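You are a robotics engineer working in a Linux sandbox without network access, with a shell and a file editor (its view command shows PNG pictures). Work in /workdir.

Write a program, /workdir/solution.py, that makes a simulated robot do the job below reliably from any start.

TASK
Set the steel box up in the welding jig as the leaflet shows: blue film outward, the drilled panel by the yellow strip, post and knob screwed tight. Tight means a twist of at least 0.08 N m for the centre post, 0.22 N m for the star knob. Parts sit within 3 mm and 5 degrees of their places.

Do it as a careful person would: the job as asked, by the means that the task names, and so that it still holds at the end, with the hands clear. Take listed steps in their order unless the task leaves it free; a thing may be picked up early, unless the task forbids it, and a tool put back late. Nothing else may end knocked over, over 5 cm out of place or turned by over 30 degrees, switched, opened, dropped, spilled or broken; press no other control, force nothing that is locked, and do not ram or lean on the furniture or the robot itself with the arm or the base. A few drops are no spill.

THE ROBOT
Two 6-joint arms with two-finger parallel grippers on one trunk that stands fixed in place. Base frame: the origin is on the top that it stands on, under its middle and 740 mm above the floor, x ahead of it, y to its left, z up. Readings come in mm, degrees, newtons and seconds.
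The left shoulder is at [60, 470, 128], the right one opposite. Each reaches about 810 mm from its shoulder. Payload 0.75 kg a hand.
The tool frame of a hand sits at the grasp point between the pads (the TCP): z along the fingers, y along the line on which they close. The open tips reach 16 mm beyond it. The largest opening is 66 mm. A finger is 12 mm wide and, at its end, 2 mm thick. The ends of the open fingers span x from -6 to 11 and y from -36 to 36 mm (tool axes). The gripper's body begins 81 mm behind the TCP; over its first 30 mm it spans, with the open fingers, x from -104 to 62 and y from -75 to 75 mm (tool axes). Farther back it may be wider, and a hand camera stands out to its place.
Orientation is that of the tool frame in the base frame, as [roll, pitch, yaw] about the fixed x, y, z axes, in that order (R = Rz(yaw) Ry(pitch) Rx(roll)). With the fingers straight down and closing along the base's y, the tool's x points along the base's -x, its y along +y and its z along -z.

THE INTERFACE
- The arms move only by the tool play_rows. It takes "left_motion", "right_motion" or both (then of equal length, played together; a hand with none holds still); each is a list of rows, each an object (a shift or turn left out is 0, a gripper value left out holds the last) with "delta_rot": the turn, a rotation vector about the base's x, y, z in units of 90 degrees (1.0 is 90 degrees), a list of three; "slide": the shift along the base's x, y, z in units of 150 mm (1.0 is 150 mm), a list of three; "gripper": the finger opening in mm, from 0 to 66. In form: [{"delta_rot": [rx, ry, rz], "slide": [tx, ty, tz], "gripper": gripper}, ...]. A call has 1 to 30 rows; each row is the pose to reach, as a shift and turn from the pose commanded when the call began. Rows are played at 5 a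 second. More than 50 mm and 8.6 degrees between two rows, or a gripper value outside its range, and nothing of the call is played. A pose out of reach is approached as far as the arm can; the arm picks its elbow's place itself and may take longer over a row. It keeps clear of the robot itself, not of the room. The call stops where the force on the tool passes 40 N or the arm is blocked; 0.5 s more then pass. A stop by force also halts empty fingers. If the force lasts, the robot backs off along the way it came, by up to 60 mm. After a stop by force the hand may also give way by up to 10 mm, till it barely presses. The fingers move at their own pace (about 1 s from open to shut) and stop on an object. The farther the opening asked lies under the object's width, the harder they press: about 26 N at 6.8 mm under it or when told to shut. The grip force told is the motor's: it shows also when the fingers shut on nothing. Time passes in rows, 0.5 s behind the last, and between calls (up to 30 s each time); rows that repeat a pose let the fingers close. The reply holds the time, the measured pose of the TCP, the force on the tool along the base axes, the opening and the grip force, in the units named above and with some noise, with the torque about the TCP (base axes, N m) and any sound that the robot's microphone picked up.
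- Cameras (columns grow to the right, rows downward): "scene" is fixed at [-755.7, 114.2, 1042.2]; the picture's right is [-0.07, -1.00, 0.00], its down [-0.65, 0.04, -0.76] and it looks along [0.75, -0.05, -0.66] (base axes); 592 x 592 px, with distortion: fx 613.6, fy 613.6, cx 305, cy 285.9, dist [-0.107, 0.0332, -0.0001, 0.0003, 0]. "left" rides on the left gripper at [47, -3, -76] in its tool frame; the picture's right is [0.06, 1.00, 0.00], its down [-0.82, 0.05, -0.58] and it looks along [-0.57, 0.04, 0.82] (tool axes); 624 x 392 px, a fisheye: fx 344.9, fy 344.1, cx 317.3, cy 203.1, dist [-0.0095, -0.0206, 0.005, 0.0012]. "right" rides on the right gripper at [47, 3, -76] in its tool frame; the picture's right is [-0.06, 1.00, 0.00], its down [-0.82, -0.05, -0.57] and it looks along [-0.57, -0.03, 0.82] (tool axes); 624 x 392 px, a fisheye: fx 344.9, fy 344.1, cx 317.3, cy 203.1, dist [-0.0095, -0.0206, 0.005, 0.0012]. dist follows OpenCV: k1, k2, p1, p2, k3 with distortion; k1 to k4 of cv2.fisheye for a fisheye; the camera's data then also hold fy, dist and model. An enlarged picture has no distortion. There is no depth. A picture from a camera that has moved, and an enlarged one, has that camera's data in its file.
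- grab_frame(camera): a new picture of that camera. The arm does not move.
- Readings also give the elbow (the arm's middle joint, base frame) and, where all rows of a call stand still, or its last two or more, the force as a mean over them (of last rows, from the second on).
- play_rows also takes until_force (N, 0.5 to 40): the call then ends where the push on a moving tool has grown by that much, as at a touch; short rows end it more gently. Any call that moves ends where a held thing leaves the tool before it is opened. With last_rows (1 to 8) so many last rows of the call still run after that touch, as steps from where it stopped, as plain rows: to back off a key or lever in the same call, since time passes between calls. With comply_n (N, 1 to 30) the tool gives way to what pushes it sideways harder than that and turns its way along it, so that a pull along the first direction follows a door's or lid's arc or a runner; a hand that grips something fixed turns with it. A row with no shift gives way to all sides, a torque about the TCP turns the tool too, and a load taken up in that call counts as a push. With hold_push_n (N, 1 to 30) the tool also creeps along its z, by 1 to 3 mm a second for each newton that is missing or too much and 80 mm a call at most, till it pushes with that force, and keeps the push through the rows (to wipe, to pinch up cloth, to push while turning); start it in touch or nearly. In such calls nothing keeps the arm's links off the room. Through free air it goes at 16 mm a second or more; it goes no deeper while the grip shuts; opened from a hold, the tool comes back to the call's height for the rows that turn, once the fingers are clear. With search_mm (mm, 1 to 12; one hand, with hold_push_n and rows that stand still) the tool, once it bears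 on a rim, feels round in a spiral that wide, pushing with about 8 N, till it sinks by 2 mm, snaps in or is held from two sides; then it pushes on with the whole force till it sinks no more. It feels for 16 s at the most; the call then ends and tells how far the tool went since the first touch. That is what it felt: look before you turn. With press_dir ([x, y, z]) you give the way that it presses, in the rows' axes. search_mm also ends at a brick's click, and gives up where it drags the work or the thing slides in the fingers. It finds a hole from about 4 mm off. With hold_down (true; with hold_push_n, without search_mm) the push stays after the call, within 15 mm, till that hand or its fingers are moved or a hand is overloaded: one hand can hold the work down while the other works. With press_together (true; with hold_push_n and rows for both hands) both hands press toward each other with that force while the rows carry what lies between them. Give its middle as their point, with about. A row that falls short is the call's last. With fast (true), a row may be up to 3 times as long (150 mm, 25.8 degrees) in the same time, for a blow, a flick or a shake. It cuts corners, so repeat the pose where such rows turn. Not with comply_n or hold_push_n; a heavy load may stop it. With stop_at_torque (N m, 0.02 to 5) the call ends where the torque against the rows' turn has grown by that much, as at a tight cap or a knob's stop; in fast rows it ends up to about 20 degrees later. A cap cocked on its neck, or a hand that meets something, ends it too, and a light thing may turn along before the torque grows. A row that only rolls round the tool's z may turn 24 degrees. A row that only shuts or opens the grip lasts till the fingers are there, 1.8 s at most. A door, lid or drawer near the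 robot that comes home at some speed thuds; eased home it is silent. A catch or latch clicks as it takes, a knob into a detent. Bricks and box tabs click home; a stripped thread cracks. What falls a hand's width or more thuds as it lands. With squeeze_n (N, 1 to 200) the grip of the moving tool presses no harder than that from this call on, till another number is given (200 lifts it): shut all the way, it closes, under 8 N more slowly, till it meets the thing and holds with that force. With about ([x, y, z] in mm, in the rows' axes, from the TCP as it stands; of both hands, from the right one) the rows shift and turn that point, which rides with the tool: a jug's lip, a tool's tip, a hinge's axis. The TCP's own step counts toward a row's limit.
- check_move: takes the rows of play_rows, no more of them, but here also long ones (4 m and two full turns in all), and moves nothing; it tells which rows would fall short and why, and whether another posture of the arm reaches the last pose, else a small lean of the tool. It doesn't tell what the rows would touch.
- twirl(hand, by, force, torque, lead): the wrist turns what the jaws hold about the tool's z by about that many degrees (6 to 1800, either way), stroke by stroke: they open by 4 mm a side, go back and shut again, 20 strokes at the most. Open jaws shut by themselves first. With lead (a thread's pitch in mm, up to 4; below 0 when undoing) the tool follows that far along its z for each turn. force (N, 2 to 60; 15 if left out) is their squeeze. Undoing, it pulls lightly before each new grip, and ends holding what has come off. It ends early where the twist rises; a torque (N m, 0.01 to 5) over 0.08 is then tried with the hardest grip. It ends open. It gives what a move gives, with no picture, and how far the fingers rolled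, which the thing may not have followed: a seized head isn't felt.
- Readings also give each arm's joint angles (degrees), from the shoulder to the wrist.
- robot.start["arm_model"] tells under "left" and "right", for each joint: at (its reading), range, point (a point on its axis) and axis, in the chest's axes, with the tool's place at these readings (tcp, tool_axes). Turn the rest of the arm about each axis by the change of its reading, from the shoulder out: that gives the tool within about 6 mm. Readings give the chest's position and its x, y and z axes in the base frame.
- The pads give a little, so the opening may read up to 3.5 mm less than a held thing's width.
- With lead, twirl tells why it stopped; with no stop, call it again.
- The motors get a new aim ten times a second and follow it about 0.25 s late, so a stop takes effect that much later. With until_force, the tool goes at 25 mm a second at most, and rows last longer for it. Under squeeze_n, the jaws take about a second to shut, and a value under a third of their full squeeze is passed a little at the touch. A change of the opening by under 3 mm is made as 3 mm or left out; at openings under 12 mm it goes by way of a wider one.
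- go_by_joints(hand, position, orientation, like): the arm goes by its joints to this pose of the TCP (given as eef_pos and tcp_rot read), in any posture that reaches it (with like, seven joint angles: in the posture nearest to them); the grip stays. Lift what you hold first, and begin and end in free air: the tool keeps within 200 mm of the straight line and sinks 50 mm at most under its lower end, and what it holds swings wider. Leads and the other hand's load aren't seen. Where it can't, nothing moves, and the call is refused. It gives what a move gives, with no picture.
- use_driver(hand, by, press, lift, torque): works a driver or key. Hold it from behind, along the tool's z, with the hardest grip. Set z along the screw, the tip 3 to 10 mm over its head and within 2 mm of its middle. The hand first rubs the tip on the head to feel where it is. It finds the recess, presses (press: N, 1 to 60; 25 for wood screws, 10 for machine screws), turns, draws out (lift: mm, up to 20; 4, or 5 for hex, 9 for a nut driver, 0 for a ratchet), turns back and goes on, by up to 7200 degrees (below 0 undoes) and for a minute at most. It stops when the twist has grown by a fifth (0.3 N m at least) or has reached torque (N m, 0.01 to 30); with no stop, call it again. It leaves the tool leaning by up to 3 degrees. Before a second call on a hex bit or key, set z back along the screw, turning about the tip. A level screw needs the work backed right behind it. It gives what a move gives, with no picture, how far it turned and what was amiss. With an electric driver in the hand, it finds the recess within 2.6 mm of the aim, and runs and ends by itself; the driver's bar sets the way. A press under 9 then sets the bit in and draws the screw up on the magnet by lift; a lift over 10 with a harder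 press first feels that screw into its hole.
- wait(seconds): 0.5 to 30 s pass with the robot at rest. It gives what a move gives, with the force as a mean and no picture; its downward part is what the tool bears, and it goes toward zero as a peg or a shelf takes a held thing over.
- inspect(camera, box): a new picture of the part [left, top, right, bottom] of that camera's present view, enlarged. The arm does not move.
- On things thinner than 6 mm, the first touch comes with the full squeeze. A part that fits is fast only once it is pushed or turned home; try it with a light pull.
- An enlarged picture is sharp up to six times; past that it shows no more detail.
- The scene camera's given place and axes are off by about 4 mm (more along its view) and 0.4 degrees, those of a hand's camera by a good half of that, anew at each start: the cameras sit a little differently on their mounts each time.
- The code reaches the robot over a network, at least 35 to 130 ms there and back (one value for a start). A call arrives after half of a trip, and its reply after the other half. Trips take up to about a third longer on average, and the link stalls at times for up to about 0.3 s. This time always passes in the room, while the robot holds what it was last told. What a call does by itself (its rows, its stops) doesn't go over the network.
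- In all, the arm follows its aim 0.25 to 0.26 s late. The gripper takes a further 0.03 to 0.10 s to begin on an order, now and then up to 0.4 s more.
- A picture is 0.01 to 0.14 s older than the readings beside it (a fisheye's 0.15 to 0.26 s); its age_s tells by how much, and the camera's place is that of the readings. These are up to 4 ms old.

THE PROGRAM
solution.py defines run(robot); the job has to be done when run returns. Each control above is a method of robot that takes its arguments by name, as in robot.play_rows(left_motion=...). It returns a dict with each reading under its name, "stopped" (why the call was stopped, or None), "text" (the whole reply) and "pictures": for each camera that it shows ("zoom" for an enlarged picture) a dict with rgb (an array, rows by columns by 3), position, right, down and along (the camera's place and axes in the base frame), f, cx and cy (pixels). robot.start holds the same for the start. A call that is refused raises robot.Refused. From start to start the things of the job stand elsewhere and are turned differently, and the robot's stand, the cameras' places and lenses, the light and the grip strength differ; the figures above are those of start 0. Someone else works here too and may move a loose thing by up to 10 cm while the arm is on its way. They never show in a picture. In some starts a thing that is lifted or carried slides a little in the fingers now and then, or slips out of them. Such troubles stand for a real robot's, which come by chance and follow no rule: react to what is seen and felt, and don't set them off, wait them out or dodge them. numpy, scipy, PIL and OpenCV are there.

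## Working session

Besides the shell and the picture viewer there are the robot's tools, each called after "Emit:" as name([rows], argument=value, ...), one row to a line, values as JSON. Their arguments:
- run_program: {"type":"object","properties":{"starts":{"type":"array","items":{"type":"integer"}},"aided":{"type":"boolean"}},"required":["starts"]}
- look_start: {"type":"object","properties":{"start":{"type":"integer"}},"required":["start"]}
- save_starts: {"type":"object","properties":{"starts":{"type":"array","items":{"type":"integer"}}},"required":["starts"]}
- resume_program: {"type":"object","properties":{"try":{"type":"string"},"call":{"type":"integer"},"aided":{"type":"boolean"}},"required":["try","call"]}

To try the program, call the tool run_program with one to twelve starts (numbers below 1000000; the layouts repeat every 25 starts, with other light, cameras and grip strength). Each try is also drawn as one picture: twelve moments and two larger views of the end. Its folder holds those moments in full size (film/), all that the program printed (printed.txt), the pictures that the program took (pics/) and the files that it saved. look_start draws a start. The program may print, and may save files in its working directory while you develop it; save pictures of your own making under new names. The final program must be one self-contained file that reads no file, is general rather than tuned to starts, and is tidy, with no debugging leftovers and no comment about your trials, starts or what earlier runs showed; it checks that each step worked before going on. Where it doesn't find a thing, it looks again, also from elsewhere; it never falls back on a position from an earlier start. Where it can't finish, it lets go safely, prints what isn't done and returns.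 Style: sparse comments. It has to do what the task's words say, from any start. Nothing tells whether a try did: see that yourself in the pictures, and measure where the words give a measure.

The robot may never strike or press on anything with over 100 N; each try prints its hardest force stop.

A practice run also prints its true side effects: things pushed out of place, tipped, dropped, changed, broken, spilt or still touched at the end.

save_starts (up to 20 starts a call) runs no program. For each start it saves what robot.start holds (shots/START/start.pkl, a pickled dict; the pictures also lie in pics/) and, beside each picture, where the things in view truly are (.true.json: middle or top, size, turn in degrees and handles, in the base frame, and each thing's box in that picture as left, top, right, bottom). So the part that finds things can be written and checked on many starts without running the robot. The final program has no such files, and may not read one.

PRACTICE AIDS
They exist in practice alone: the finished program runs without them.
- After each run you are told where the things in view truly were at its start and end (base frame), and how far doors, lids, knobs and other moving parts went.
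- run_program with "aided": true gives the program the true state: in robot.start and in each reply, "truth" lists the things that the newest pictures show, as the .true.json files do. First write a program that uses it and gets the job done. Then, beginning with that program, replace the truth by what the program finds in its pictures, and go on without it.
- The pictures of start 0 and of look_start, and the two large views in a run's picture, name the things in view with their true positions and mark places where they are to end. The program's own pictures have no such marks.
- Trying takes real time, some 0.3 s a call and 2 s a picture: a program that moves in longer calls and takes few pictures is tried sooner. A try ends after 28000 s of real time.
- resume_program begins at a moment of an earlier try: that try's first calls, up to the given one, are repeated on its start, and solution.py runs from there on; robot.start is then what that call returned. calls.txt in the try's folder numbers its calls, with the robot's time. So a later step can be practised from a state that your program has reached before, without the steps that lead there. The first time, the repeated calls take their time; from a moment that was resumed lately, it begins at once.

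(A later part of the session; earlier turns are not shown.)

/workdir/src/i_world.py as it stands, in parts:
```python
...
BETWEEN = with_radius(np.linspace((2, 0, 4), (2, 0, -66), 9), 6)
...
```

```bash
cd /workdir; cp -r src backups/16
sed -n 1,98p src/d_things.py; cat src/j_plan.py; grep -n "def make_panel" -A22 src/d_parts.py;  grep -n "def make_rack" -A14 src/d_parts.py; grep -n "^RACK_SLOTS" src/*.py
```

```text
ANY_WAY = range(0, 360, 15)
FAINT = 0.42
UPRIGHT, ON_SIDE, ON_END, OVERTURNED = np.eye(3), rot(X * 90), rot(Y * 90), rot(X * 180)


class Thing:
    """Rests are the ways it can lie, the handiest first, each with the turn after which it looks the same."""

    def __init__(self, name, shape, colour=None, rests=((UPRIGHT, 180),), T=None):
        self.name, self.shape, self.colour, self.rests, self.T = name, shape, colour, rests, T
        self.base, self.last, self.relaid, self.not_at, self.reversible = None, None, False, [], False
        self.skin = shape.skin(6.0)
        self.middle = (self.skin.min(0) + self.skin.max(0)) / 2
        self.radius = float(np.linalg.norm(self.skin - self.middle, axis=1).max())

    @property
    def centre(self):
        return apply(self.T, self.middle)

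    def askew(self, T):
        """By how much its axis leans more than in the nearest rest."""
        return min((angle(T[:3, 2], Z) - angle(R[:, 2], Z) for R, _ in self.rests), key=abs)

    def lowest(self, T):
        return float(apply(T, self.skin)[:, 2].min())

    def lying(self, R, place, level=0.0):
        """The pose with these axes in which the thing touches a level, with its middle over a place."""
        return pose((*(place[:2] - (R @ self.middle)[:2]), level - (self.skin @ R[2]).min()), R)


Grip = collections.namedtuple("Grip", "G coming width play cost")


class Handle:
    """Two faces to pinch, with the tips so deep past their middle; the less sure the hold, the higher its cost.
    Fingers that come askew turn the part as they shut."""

    def __init__(self, middle, across, width, depth, cost=0.0, flips=(1,), skew=0 * Z):
        self.middle, self.across, self.depth, self.flips = vec(*middle), across, depth, flips
        self.width, self.cost, self.skew = width, cost, skew

    def grips(self, step):
        """Holds from all directions square to the closing line; G is the tool's pose in the part's frame."""
        turns = Rotation.from_rotvec(np.outer(np.arange(0, 360, step), self.across), degrees=True).as_matrix()
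        ahead = X if self.across[2] else Z
        for flip in self.flips:
            for R in turns @ np.stack([np.cross(flip * self.across, ahead), flip * self.across, ahead], 1):
                G = pose(self.middle - R @ (PAD, 0, TIPS - self.depth), R)
                yield Grip(G, turned(G, rot(self.skew), self.middle), self.width, 2.5 + norm(self.skew) / 2, self.cost)


class Part(Thing):
    """A thing to be mounted; in its place it shows at least so large a share of its outline."""

    def __init__(self, name, shape, colour, mass, handles, rests, period=360, shows=0.6):
        super().__init__(name, shape, colour, rests)
        self.mass, self.handles, self.period, self.shows = mass, handles, period, shows

    def spins(self, step=15):
        """The turns about its axis that leave it the same."""
        return np.array([pose(R=rz(a)) for a in range(0, 360, max(step, self.period))])

    @property
    def rest(self):
        """The number of the rest that is most like its pose."""
        return int(np.argmin([min(angle((self.T @ S)[2, :3], R[2]) for S in self.spins()) for R, _ in self.rests]))

    def grips(self, manner):
        return [grip for handle in self.handles if handle.cost < manner.worst for grip in handle.grips(manner.step)]


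def new_post():
    handles = [Handle((0, 0, 56), Y, 16, 9), Handle((0, 0, 50), Y, 16, 3.5, 1)]
    return Part("centre post", make_post(), "grey", 0.13, handles, [(UPRIGHT, 1), (ON_END, 360)], 1, FAINT)


def new_disc(name, colour, mass, outer, mouth, height):
    handles = [Handle((0, 0, height / 2 + 1 + rise), Y, 2 * outer, 4, 0.3 * rise) for rise in range(4)]
    handles += [Handle((0, 0, height - rise), Y, 2 * outer, 3, 3) for rise in (1, 2.5)]
    disc = Part(name, make_disc(outer, mouth, height), colour, mass, handles, [(UPRIGHT, 1)], 1, FAINT)
    disc.reversible = True
    return disc


def new_block():
    both = (1, -1)
    handles = [Handle((0, -11.5, 19.5), Y, 18, 6, 0, both), Handle((0, -11.5, 22), Y, 18, 6, 0.5, both),
               Handle((0, -6, 12), X, 56, 7, 1.5, both), Handle((0, -11.5, 17), X, 56, 7, 1.5, both),
               Handle((0, -8, 6), X, 56, 4, 1.9, both), Handle((0, 0, 5), Y, 41, 3, 1.9, both)]
    handles += [Handle((x, -11.5, 22), Y, 18, 6, 2 + abs(x) / 15 + abs(skew) / 8, both, Z * skew)
                for x in (0, -15, 15) for skew in range(-48, 49, 12) if abs(x) + abs(skew) < 60]
    rests = [UPRIGHT, ON_SIDE, ON_END, ON_END.T, OVERTURNED, rot(X * -142)]
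    # A block the wrong way round still matches along its slot.
    return Part("slotted block", make_block(), "red", 0.09, handles, [(R, 360) for R in rests], shows=0.78)



def lean(T):
    return angle(T[:3, 2], -Z)


def backed(T, distance):
    return T @ pose(-Z * distance)


def leans(poses, grips):
    """The tool's lean for each grip on a part in each of these poses."""
    return np.degrees(np.arccos(np.clip(-np.array([g.G[:3, 2] for g in grips]) @ np.array(poses)[:, 2, :3].T, -1, 1)))


Manner = collections.namedtuple("Manner", "steepest give step spin worst spots spares")
Plan = collections.namedtuple("Plan", "cost seat grip G opening")
CAREFUL = Manner(steepest=61, give=0.0, step=7.5, spin=15, worst=2, spots=3, spares=((16, 0), (9, 0.7)))
BOLD = Manner(steepest=71, give=3.5, step=2.5, spin=5, worst=9, spots=7, spares=((16, 0), (9, 0.7), (34, 0.7)))


class Seat:
    """Where a part is to go: poses on a base, and the heights over them at which it has to enter something."""

    def __init__(self, base, poses, gates=(), hover=None, bulge=0.0, steepest=53, manner=CAREFUL):
        self.base, self.poses, self.gates, self.bulge, self.manner = base, poses, gates, bulge, manner
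        self.hover = hover or max(gates, default=0) + 22
        self.steepest = steepest if base else manner.steepest
        self.trim = np.zeros(3)

    def goal(self, k):
        return self.poses[k] if self.base is None else self.base.T @ self.poses[k]

    def over(self, k, rise, aside=(0, 0)):
        return shifted(self.goal(k) @ pose((*aside, 0)), Z * rise + self.trim)


class Planner:
    """Weighs holds and places by the arm's reach and the room round the hand."""

    STANDOFF = 50.0

    def __init__(self, arm, world):
        self.arm, self.world = arm, world
        self.shunned = []

    def shun(self, T, penalty=4.0):
        """Make a pose dearer; from a penalty of 4 on it is not tried again."""
        self.shunned.append((T, penalty))

    def hopeful(self, poses, steepest):
        """A quick test of many tool poses for their lean, the arm's length and the table."""
        wrists = poses[..., :3, 3] - HAND * poses[..., :3, 2] - self.arm.shoulder
        lowest = (poses[..., 2, :3] @ CORNERS.T).min(-1) + poses[..., 2, 3]
        return ((poses[..., 2, 2] < -math.cos(math.radians(steepest))) & (lowest > -2)
                & (np.linalg.norm(wrists, axis=-1) < UPPER + FORE + 20))

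    def strain(self, poses, obstacles, opening, load, give):
        """How awkward it is to go through these poses; infinite where it cannot be done."""
        balls, reach, room, postures = hand_points(opening, give), 30.0, 25.0, []
        for T in poses:
            room = min(room, obstacles.around(T, balls, limit=25))
            if room < 6.2:
                return math.inf
            postures.append(self.arm.model.joints(T, load))
            reach = min(reach, self.arm.slack(postures[-1]))
            if reach < 0.3:
                return math.inf
        if np.ptp(postures, axis=0).max() > 40 or obstacles.around_arm(postures[0], self.arm.shoulder) < 10:
            return math.inf
        penalty = sum(penalty for T, penalty in self.shunned if (gap(poses[0], T) < vec(12, 7)).all())
        if penalty >= 4:
            return math.inf
        bend = 0.5 * (40 / postures[0][2]) ** 2 + (max(0, postures[0][2] - 125) / 14) ** 2
        return bend + 5 / (1.5 + reach) + 3 / (room - 5) + (lean(poses[0]) / 40) ** 2 + penalty

    def standoff(self, T):
        return shifted(backed(T, self.STANDOFF), Z * lean(T) / 4)

    def lift(self, part):
        """How far a part has to go straight up to be free of the others."""
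        post = self.world.post
        aside = norm((part.centre - self.world.jig.centre)[:2])
        if part in self.world.panels and aside < 110:
            return 85.0
        return max(25.0, apply(post.T, Z * 125)[2] - part.T[2, 3]) if post.base and aside < 8 else 25.0

    def taking(self, part, T, width, obstacles, manner):
        """The cost of taking a part with the tool at T, and the opening to come with."""
        if self.arm.slack(self.arm.model.joints(shifted(T, Z * 25), part.mass)) > 0:
            way = [T, backed(T, 12), backed(T, 25), self.standoff(T)]
            for spare, extra in manner.spares:
                opening = min(66.0, width + spare)
                cost = self.strain(way, obstacles, opening, 0.0, manner.give)
                if cost < math.inf:
                    return cost + extra, opening
        return math.inf, 66.0

    def placing(self, part, G, width, seat, obstacles):
        """The cost of the best of a seat's poses for a part held in this way, and that pose's number."""
        poses = np.array([seat.goal(k) @ G for k in range(len(seat.poses))])
        opening, options = min(66.0, width + 8), [(math.inf, 0)]
        for k in np.flatnonzero(self.hopeful(poses, seat.steepest + 2)):
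            T = poses[k]
            if (lean(T) / 40) ** 2 + 0.6 < min(options)[0]:
                if seat.base is None:
                    # Where the fingers reach the table first, the part is let go that little above it.
                    T = shifted(T, Z * np.clip(1.5 - apply(T, hand_points(opening)[:, :3])[:, 2].min(), 0, 4))
                way = [T, backed(T, 20), self.standoff(T), shifted(T, Z * 15), shifted(T, Z * seat.hover)]
                options.append((self.strain(way, obstacles, opening, part.mass, seat.manner.give), k))
        return min(options)

    def takes_well(self, part, T, grips, useful, most):
        """Whether a part that lay at T could be taken by a useful one of these grips, at a bearable cost."""
        here, part.T = part.T, T
        around = self.world.surroundings(part)
        part.T = here
        poses = T @ part.spins() @ np.array([g.G for g in grips])[:, None]
        return any(useful(i) and self.taking(part, poses[i, j], grips[i].width, around, CAREFUL)[0] < most
                   for i, j in sorted(np.argwhere(self.hopeful(poses, 56)), key=lambda ij: poses[tuple(ij)][2, 2]))

    def stopovers(self, part, goal=None, count=None, bringer=None):
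        """Seats where a part can be taken anew for its goal, in the first so many of its rests; the safest first."""
        w = self.world
        if part in w.panels:
            yield Seat(w.rack, [slot @ pose(R=rz(a)) for slot in w.free_slots() for a in (0, 180)], (18,), hover=95)
            return
        spots = [spot for spot in w.bare_spots(part) if norm(spot - (bringer or self.arm).shoulder) < 660]
        obstacles, grips = w.obstacles(part), part.grips(CAREFUL)

        def serving(R):
            T = part.lying(R, Z)
            return [g for g in grips if lean(T @ g.G) < 56 and min(apply(T @ g.G, PALM)[:, 2]) > 9]

        @functools.cache
        def reaches_goal(i):
            return not goal or self.placing(part, upright[i].G, upright[i].width, goal, obstacles)[0] < 8

        upright = serving(UPRIGHT)
        for manner, (R, _) in itertools.product((CAREFUL, BOLD), part.rests[:count]):
            poses = [part.lying(rz(a) @ R, spot) for spot in spots[:manner.spots] for a in ANY_WAY]
            poses = [P for P in poses if obstacles.around(P, with_radius(part.skin, 0), table=False) > 12]
            if R is UPRIGHT:
                most = 4.5 if manner is CAREFUL else 8
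                poses = [P for P in poses if self.takes_well(part, P, upright, reaches_goal, most)]
            elif manner is CAREFUL:
                onward = serving(ON_SIDE) if R[2, 2] < -0.2 else upright
                poses = [P for P in poses if self.takes_well(part, P, onward, lambda i: True, 6)]
            spins = part.spins()[:1] if R is UPRIGHT else part.spins()[::3]
            yield Seat(None, [P @ S for P in poses for S in spins], manner=manner)

    def choose(self, part, seat):
        """The best plan to take a part for a seat, with G the tool's pose on the part as it lies; or None."""
        around, without = self.world.surroundings(part), self.world.obstacles(part)
        grips, spins = part.grips(seat.manner), part.spins(seat.manner.spin)
        if not seat.poses:
            return None
        holds = spins @ np.array([g.coming for g in grips])[:, None]
        first = np.where(self.hopeful(part.T @ holds, seat.manner.steepest), leans(part.T @ spins, grips), math.inf)
        last = leans([seat.goal(k) for k in range(len(seat.poses))], grips).min(1)
        ends = [g.cost for g in grips] + np.where(last > seat.steepest, math.inf, (last / 40) ** 2)
        bounds = ends + (first.min(1) / 40) ** 2 + 1.2
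        plan = Plan(math.inf, seat, None, None, None)
        for i in np.argsort(bounds):
            if bounds[i] >= plan.cost:
                break
            grip = grips[i]
            cost, opening, j = min((*self.taking(part, part.T @ holds[i, j], grip.width, around, seat.manner), j)
                                   for j in np.flatnonzero(first[i] < math.inf))
            if cost + ends[i] + 0.6 < plan.cost:
                cost += grip.cost + self.placing(part, grip.G, grip.width, seat, without)[0]
                plan = min(plan, Plan(cost, seat, grip, holds[i, j], opening), key=lambda p: p.cost)
        return plan if plan.grip else None
105:def make_panel(half, drilled=False):
106-    """The blue film faces +y."""
107-    s = Shape(2.5)
108-    s.box((-half, -1, 0), (half, 1, 70))
109-    s.loop(rectangle(27.5, half - 7.7, (35, 0)), 1, (Z, X, Y))
110-    for x in (-45, 45) * drilled:
111-        for side in (-1, 1):
112-            s.circle((x, side, 35), 10, Y * side)
113-    return s
114-
115-
116-def make_rack():
117-    s = Shape(3.0)
118-    s.box((-90, -40, 0), (90, 40, 10))
119-    for x in RACK_SLOTS:
120-        for rib in (x - 6.5, x + 6.5):
121-            s.box((rib - 4.3, -40, 10), (rib + 4.3, 40, 28), foot=False)
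122-    return s
123-
124-
125-def make_board():
126-    s = Shape(3.0)
127-    s.box((-100, -32, 0), (100, 32, 12))
116:def make_rack():
117-    s = Shape(3.0)
118-    s.box((-90, -40, 0), (90, 40, 10))
119-    for x in RACK_SLOTS:
120-        for rib in (x - 6.5, x + 6.5):
121-            s.box((rib - 4.3, -40, 10), (rib + 4.3, 40, 28), foot=False)
122-    return s
123-
124-
125-def make_board():
126-    s = Shape(3.0)
127-    s.box((-100, -32, 0), (100, 32, 12))
128-    return s
129-
130-
src/d_parts.py:6:RACK_SLOTS = (-69, -23, 23, 69)
```

```bash
cd /workdir; ls; ls backups; wc -l src/*; diff -r src backups/16 && echo same
```

```text
backups
build.py
calfit.py
dev.py
e1.py
e2.py
ed.py
exp1.py
exp2.py
exp3.py
exp4.py
exp5.py
exp6.py
exp7.py
exp_lib.py
explore_lib.py
hv.py
jigfit.py
jigobs2.pkl
lg.py
lint.py
mkresume.py
mont.py
mv.py
pics
resume_part.py
runs
shots
sights.pkl
solution.py
src
start0
sv.py
t1.py
t10.py
t11.py
t12.py
t13.py
t14.py
t15.py
t16.py
t17.py
t18.py
t19.py
t2.py
t20.py
t21.py
t22.py
t23.py
t24.py
t25.py
t26.py
t27.py
t28.py
t29.py
t3.py
t30.py
t31.py
t32.py
t33.py
t34.py
t35.py
t36.py
t37.py
t38.py
t39.py
t4.py
t40.py
t41.py
t42.py
t43.py
t44.py
t45.py
t46.py
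t47.py
t48.py
t49.py
t5.py
t50.py
t51.py
t52.py
t53.py
t54.py
t55.py
t56.py
t57.py
t58.py
t59.py
t6.py
t60.py
t61.py
t62.py
t63.py
t64.py
t65.py
t66.py
t67.py
t68.py
t69.py
t7.py
t70.py
t71.py
t72.py
t73.py
t74.py
t75.py
t76.py
t77.py
t78.py
t79.py
t8.py
t80.py
t81.py
t82.py
t83.py
t84.py
t85.py
t86.py
t87.py
t88.py
t89.py
t9.py
t90.py
t91.py
t92.py
t93.py
t94.py
t95.py
t96.py
t97.py
t98.py
tab.py
01
02
03
04
05
06
07
08
09
10
11
12
13
14
15
16
final1.py
   204 src/a_geom.py
    41 src/b_kin.py
   124 src/c_shape.py
   138 src/d_parts.py
   117 src/d_things.py
   173 src/e_fit.py
    89 src/f_calib.py
   249 src/g_arm.py
   338 src/h_find.py
   227 src/i_world.py
   173 src/j_plan.py
   308 src/k_eyes.py
   230 src/l_hands.py
   238 src/m_job.py
    78 src/z_dev.py
  2727 total
same
```

```bash
cd /workdir; cat src/d_things.py src/j_plan.py
```

```text
ANY_WAY = range(0, 360, 15)
FAINT = 0.42
UPRIGHT, ON_SIDE, ON_END, OVERTURNED = np.eye(3), rot(X * 90), rot(Y * 90), rot(X * 180)


class Thing:
    """Rests are the ways it can lie, the handiest first, each with the turn after which it looks the same."""

    def __init__(self, name, shape, colour=None, rests=((UPRIGHT, 180),), T=None):
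        self.name, self.shape, self.colour, self.rests, self.T = name, shape, colour, rests, T
        self.base, self.last, self.relaid, self.not_at, self.reversible = None, None, False, [], False
        self.skin = shape.skin(6.0)
        self.middle = (self.skin.min(0) + self.skin.max(0)) / 2
        self.radius = float(np.linalg.norm(self.skin - self.middle, axis=1).max())

    @property
    def centre(self):
        return apply(self.T, self.middle)

    def askew(self, T):
        """By how much its axis leans more than in the nearest rest."""
        return min((angle(T[:3, 2], Z) - angle(R[:, 2], Z) for R, _ in self.rests), key=abs)

    def lowest(self, T):
        return float(apply(T, self.skin)[:, 2].min())

    def lying(self, R, place, level=0.0):
        """The pose with these axes in which the thing touches a level, with its middle over a place."""
        return pose((*(place[:2] - (R @ self.middle)[:2]), level - (self.skin @ R[2]).min()), R)


Grip = collections.namedtuple("Grip", "G coming width play cost")


class Handle:
    """Two faces to pinch, with the tips so deep past their middle; the less sure the hold, the higher its cost.
    Fingers that come askew turn the part as they shut."""

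    def __init__(self, middle, across, width, depth, cost=0.0, flips=(1,), skew=0 * Z):
        self.middle, self.across, self.depth, self.flips = vec(*middle), across, depth, flips
        self.width, self.cost, self.skew = width, cost, skew

    def grips(self, step):
        """Holds from all directions square to the closing line; G is the tool's pose in the part's frame."""
        turns = Rotation.from_rotvec(np.outer(np.arange(0, 360, step), self.across), degrees=True).as_matrix()
        ahead = X if self.across[2] else Z
        for flip in self.flips:
            for R in turns @ np.stack([np.cross(flip * self.across, ahead), flip * self.across, ahead], 1):
                G = pose(self.middle - R @ (PAD, 0, TIPS - self.depth), R)
                yield Grip(G, turned(G, rot(self.skew), self.middle), self.width, 2.5 + norm(self.skew) / 2, self.cost)


class Part(Thing):
    """A thing to be mounted; in its place it shows at least so large a share of its outline."""

    def __init__(self, name, shape, colour, mass, handles, rests, period=360, shows=0.6):
        super().__init__(name, shape, colour, rests)
        self.mass, self.handles, self.period, self.shows = mass, handles, period, shows

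    def spins(self, step=15):
        """The turns about its axis that leave it the same."""
        return np.array([pose(R=rz(a)) for a in range(0, 360, max(step, self.period))])

    @property
    def rest(self):
        """The number of the rest that is most like its pose."""
        return int(np.argmin([min(angle((self.T @ S)[2, :3], R[2]) for S in self.spins()) for R, _ in self.rests]))

    def grips(self, manner):
        return [grip for handle in self.handles if handle.cost < manner.worst for grip in handle.grips(manner.step)]


def new_post():
    handles = [Handle((0, 0, 56), Y, 16, 9), Handle((0, 0, 50), Y, 16, 3.5, 1)]
    return Part("centre post", make_post(), "grey", 0.13, handles, [(UPRIGHT, 1), (ON_END, 360)], 1, FAINT)


def new_disc(name, colour, mass, outer, mouth, height):
    handles = [Handle((0, 0, height / 2 + 1 + rise), Y, 2 * outer, 4, 0.3 * rise) for rise in range(4)]
    handles += [Handle((0, 0, height - rise), Y, 2 * outer, 3, 3) for rise in (1, 2.5)]
    disc = Part(name, make_disc(outer, mouth, height), colour, mass, handles, [(UPRIGHT, 1)], 1, FAINT)
    disc.reversible = True
    return disc


def new_block():
    both = (1, -1)
    handles = [Handle((0, -11.5, 19.5), Y, 18, 6, 0, both), Handle((0, -11.5, 22), Y, 18, 6, 0.5, both),
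               Handle((0, -6, 12), X, 56, 7, 1.5, both), Handle((0, -11.5, 17), X, 56, 7, 1.5, both),
               Handle((0, -8, 6), X, 56, 4, 1.9, both), Handle((0, 0, 5), Y, 41, 3, 1.9, both)]
    handles += [Handle((x, -11.5, 22), Y, 18, 6, 2 + abs(x) / 15 + abs(skew) / 8, both, Z * skew)
                for x in (0, -15, 15) for skew in range(-48, 49, 12) if abs(x) + abs(skew) < 60]
    rests = [UPRIGHT, ON_SIDE, ON_END, ON_END.T, OVERTURNED, rot(X * -142)]
    # A block the wrong way round still matches along its slot.
    return Part("slotted block", make_block(), "red", 0.09, handles, [(R, 360) for R in rests], shows=0.78)


def new_panel(name, half, drilled=False):
    handles = [Handle((x, 0, 63), Y, 2, 8, abs(x) / 20, (1, -1)) for x in (0, -20, 20)]
    return Part(name, make_panel(half, drilled), "blue", half * 0.0022, handles, [(ON_SIDE, 180)])


def new_cover():
    handles = [Handle((0, 0, 19.5 + rise), rz(a) @ Y, 24, 7, cost)
               for a in ANY_WAY for rise, cost in ((0, 0), (3, 0.5), (5, 2))]
    return Part("cover", make_cover(), "grey", 0.36, handles, [(UPRIGHT, 180)], 180)


def new_knob():
    handles = [Handle((0, 0, 17.5), X, 40, 6), Handle((0, 0, 17.5), Y, 33.5, 6, 1), Handle((0, 0, 15.5), X, 40, 3, 1)]
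    handles += [Handle((0, 0, 17.5), X, 40, 5, 1 + abs(a) / 8, skew=Y * a) for a in (-12, 12, -24, 24, -36, 36)]
    handles += [Handle((0, 0, 3 - abs(a) / 9), X, 19, 2.5, 2.2 + abs(a) / 12, skew=Y * a) for a in range(-18, 19, 6)]
    handles += [Handle((0, 0, 12), Z, 23.7, 5, 3 + abs(a) / 8, (1, -1), Y * a) for a in (0, -15, 15, -30, 30)]
    rests = [(UPRIGHT, 60), (rot(X * 55.5), 360), (ON_SIDE, 360), (OVERTURNED, 60)]
    return Part("star knob", make_knob(), "black", 0.04, handles, rests, 60)


def lean(T):
    return angle(T[:3, 2], -Z)


def backed(T, distance):
    return T @ pose(-Z * distance)


def leans(poses, grips):
    """The tool's lean for each grip on a part in each of these poses."""
    return np.degrees(np.arccos(np.clip(-np.array([g.G[:3, 2] for g in grips]) @ np.array(poses)[:, 2, :3].T, -1, 1)))


Manner = collections.namedtuple("Manner", "steepest give step spin worst spots spares")
Plan = collections.namedtuple("Plan", "cost seat grip G opening")
CAREFUL = Manner(steepest=61, give=0.0, step=7.5, spin=15, worst=2, spots=3, spares=((16, 0), (9, 0.7)))
BOLD = Manner(steepest=71, give=3.5, step=2.5, spin=5, worst=9, spots=7, spares=((16, 0), (9, 0.7), (34, 0.7)))


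class Seat:
    """Where a part is to go: poses on a base, and the heights over them at which it has to enter something."""

    def __init__(self, base, poses, gates=(), hover=None, bulge=0.0, steepest=53, manner=CAREFUL):
        self.base, self.poses, self.gates, self.bulge, self.manner = base, poses, gates, bulge, manner
        self.hover = hover or max(gates, default=0) + 22
        self.steepest = steepest if base else manner.steepest
        self.trim = np.zeros(3)

    def goal(self, k):
        return self.poses[k] if self.base is None else self.base.T @ self.poses[k]

    def over(self, k, rise, aside=(0, 0)):
        return shifted(self.goal(k) @ pose((*aside, 0)), Z * rise + self.trim)


class Planner:
    """Weighs holds and places by the arm's reach and the room round the hand."""

    STANDOFF = 50.0

    def __init__(self, arm, world):
        self.arm, self.world = arm, world
        self.shunned = []

    def shun(self, T, penalty=4.0):
        """Make a pose dearer; from a penalty of 4 on it is not tried again."""
        self.shunned.append((T, penalty))

    def hopeful(self, poses, steepest):
        """A quick test of many tool poses for their lean, the arm's length and the table."""
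        wrists = poses[..., :3, 3] - HAND * poses[..., :3, 2] - self.arm.shoulder
        lowest = (poses[..., 2, :3] @ CORNERS.T).min(-1) + poses[..., 2, 3]
        return ((poses[..., 2, 2] < -math.cos(math.radians(steepest))) & (lowest > -2)
                & (np.linalg.norm(wrists, axis=-1) < UPPER + FORE + 20))

    def strain(self, poses, obstacles, opening, load, give):
        """How awkward it is to go through these poses; infinite where it cannot be done."""
        balls, reach, room, postures = hand_points(opening, give), 30.0, 25.0, []
        for T in poses:
            room = min(room, obstacles.around(T, balls, limit=25))
            if room < 6.2:
                return math.inf
            postures.append(self.arm.model.joints(T, load))
            reach = min(reach, self.arm.slack(postures[-1]))
            if reach < 0.3:
                return math.inf
        if np.ptp(postures, axis=0).max() > 40 or obstacles.around_arm(postures[0], self.arm.shoulder) < 10:
            return math.inf
        penalty = sum(penalty for T, penalty in self.shunned if (gap(poses[0], T) < vec(12, 7)).all())
        if penalty >= 4:
            return math.inf
        bend = 0.5 * (40 / postures[0][2]) ** 2 + (max(0, postures[0][2] - 125) / 14) ** 2
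        return bend + 5 / (1.5 + reach) + 3 / (room - 5) + (lean(poses[0]) / 40) ** 2 + penalty

    def standoff(self, T):
        return shifted(backed(T, self.STANDOFF), Z * lean(T) / 4)

    def lift(self, part):
        """How far a part has to go straight up to be free of the others."""
        post = self.world.post
        aside = norm((part.centre - self.world.jig.centre)[:2])
        if part in self.world.panels and aside < 110:
            return 85.0
        return max(25.0, apply(post.T, Z * 125)[2] - part.T[2, 3]) if post.base and aside < 8 else 25.0

    def taking(self, part, T, width, obstacles, manner):
        """The cost of taking a part with the tool at T, and the opening to come with."""
        if self.arm.slack(self.arm.model.joints(shifted(T, Z * 25), part.mass)) > 0:
            way = [T, backed(T, 12), backed(T, 25), self.standoff(T)]
            for spare, extra in manner.spares:
                opening = min(66.0, width + spare)
                cost = self.strain(way, obstacles, opening, 0.0, manner.give)
                if cost < math.inf:
                    return cost + extra, opening
        return math.inf, 66.0

    def placing(self, part, G, width, seat, obstacles):
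        """The cost of the best of a seat's poses for a part held in this way, and that pose's number."""
        poses = np.array([seat.goal(k) @ G for k in range(len(seat.poses))])
        opening, options = min(66.0, width + 8), [(math.inf, 0)]
        for k in np.flatnonzero(self.hopeful(poses, seat.steepest + 2)):
            T = poses[k]
            if (lean(T) / 40) ** 2 + 0.6 < min(options)[0]:
                if seat.base is None:
                    # Where the fingers reach the table first, the part is let go that little above it.
                    T = shifted(T, Z * np.clip(1.5 - apply(T, hand_points(opening)[:, :3])[:, 2].min(), 0, 4))
                way = [T, backed(T, 20), self.standoff(T), shifted(T, Z * 15), shifted(T, Z * seat.hover)]
                options.append((self.strain(way, obstacles, opening, part.mass, seat.manner.give), k))
        return min(options)

    def takes_well(self, part, T, grips, useful, most):
        """Whether a part that lay at T could be taken by a useful one of these grips, at a bearable cost."""
        here, part.T = part.T, T
        around = self.world.surroundings(part)
        part.T = here
        poses = T @ part.spins() @ np.array([g.G for g in grips])[:, None]
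        return any(useful(i) and self.taking(part, poses[i, j], grips[i].width, around, CAREFUL)[0] < most
                   for i, j in sorted(np.argwhere(self.hopeful(poses, 56)), key=lambda ij: poses[tuple(ij)][2, 2]))

    def stopovers(self, part, goal=None, count=None, bringer=None):
        """Seats where a part can be taken anew for its goal, in the first so many of its rests; the safest first."""
        w = self.world
        if part in w.panels:
            yield Seat(w.rack, [slot @ pose(R=rz(a)) for slot in w.free_slots() for a in (0, 180)], (18,), hover=95)
            return
        spots = [spot for spot in w.bare_spots(part) if norm(spot - (bringer or self.arm).shoulder) < 660]
        obstacles, grips = w.obstacles(part), part.grips(CAREFUL)

        def serving(R):
            T = part.lying(R, Z)
            return [g for g in grips if lean(T @ g.G) < 56 and min(apply(T @ g.G, PALM)[:, 2]) > 9]

        @functools.cache
        def reaches_goal(i):
            return not goal or self.placing(part, upright[i].G, upright[i].width, goal, obstacles)[0] < 8

        upright = serving(UPRIGHT)
        for manner, (R, _) in itertools.product((CAREFUL, BOLD), part.rests[:count]):
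            poses = [part.lying(rz(a) @ R, spot) for spot in spots[:manner.spots] for a in ANY_WAY]
            poses = [P for P in poses if obstacles.around(P, with_radius(part.skin, 0), table=False) > 12]
            if R is UPRIGHT:
                most = 4.5 if manner is CAREFUL else 8
                poses = [P for P in poses if self.takes_well(part, P, upright, reaches_goal, most)]
            elif manner is CAREFUL:
                onward = serving(ON_SIDE) if R[2, 2] < -0.2 else upright
                poses = [P for P in poses if self.takes_well(part, P, onward, lambda i: True, 6)]
            spins = part.spins()[:1] if R is UPRIGHT else part.spins()[::3]
            yield Seat(None, [P @ S for P in poses for S in spins], manner=manner)

    def choose(self, part, seat):
        """The best plan to take a part for a seat, with G the tool's pose on the part as it lies; or None."""
        around, without = self.world.surroundings(part), self.world.obstacles(part)
        grips, spins = part.grips(seat.manner), part.spins(seat.manner.spin)
        if not seat.poses:
            return None
        holds = spins @ np.array([g.coming for g in grips])[:, None]
        first = np.where(self.hopeful(part.T @ holds, seat.manner.steepest), leans(part.T @ spins, grips), math.inf)
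        last = leans([seat.goal(k) for k in range(len(seat.poses))], grips).min(1)
        ends = [g.cost for g in grips] + np.where(last > seat.steepest, math.inf, (last / 40) ** 2)
        bounds = ends + (first.min(1) / 40) ** 2 + 1.2
        plan = Plan(math.inf, seat, None, None, None)
        for i in np.argsort(bounds):
            if bounds[i] >= plan.cost:
                break
            grip = grips[i]
            cost, opening, j = min((*self.taking(part, part.T @ holds[i, j], grip.width, around, seat.manner), j)
                                   for j in np.flatnonzero(first[i] < math.inf))
            if cost + ends[i] + 0.6 < plan.cost:
                cost += grip.cost + self.placing(part, grip.G, grip.width, seat, without)[0]
                plan = min(plan, Plan(cost, seat, grip, holds[i, j], opening), key=lambda p: p.cost)
        return plan if plan.grip else None
```

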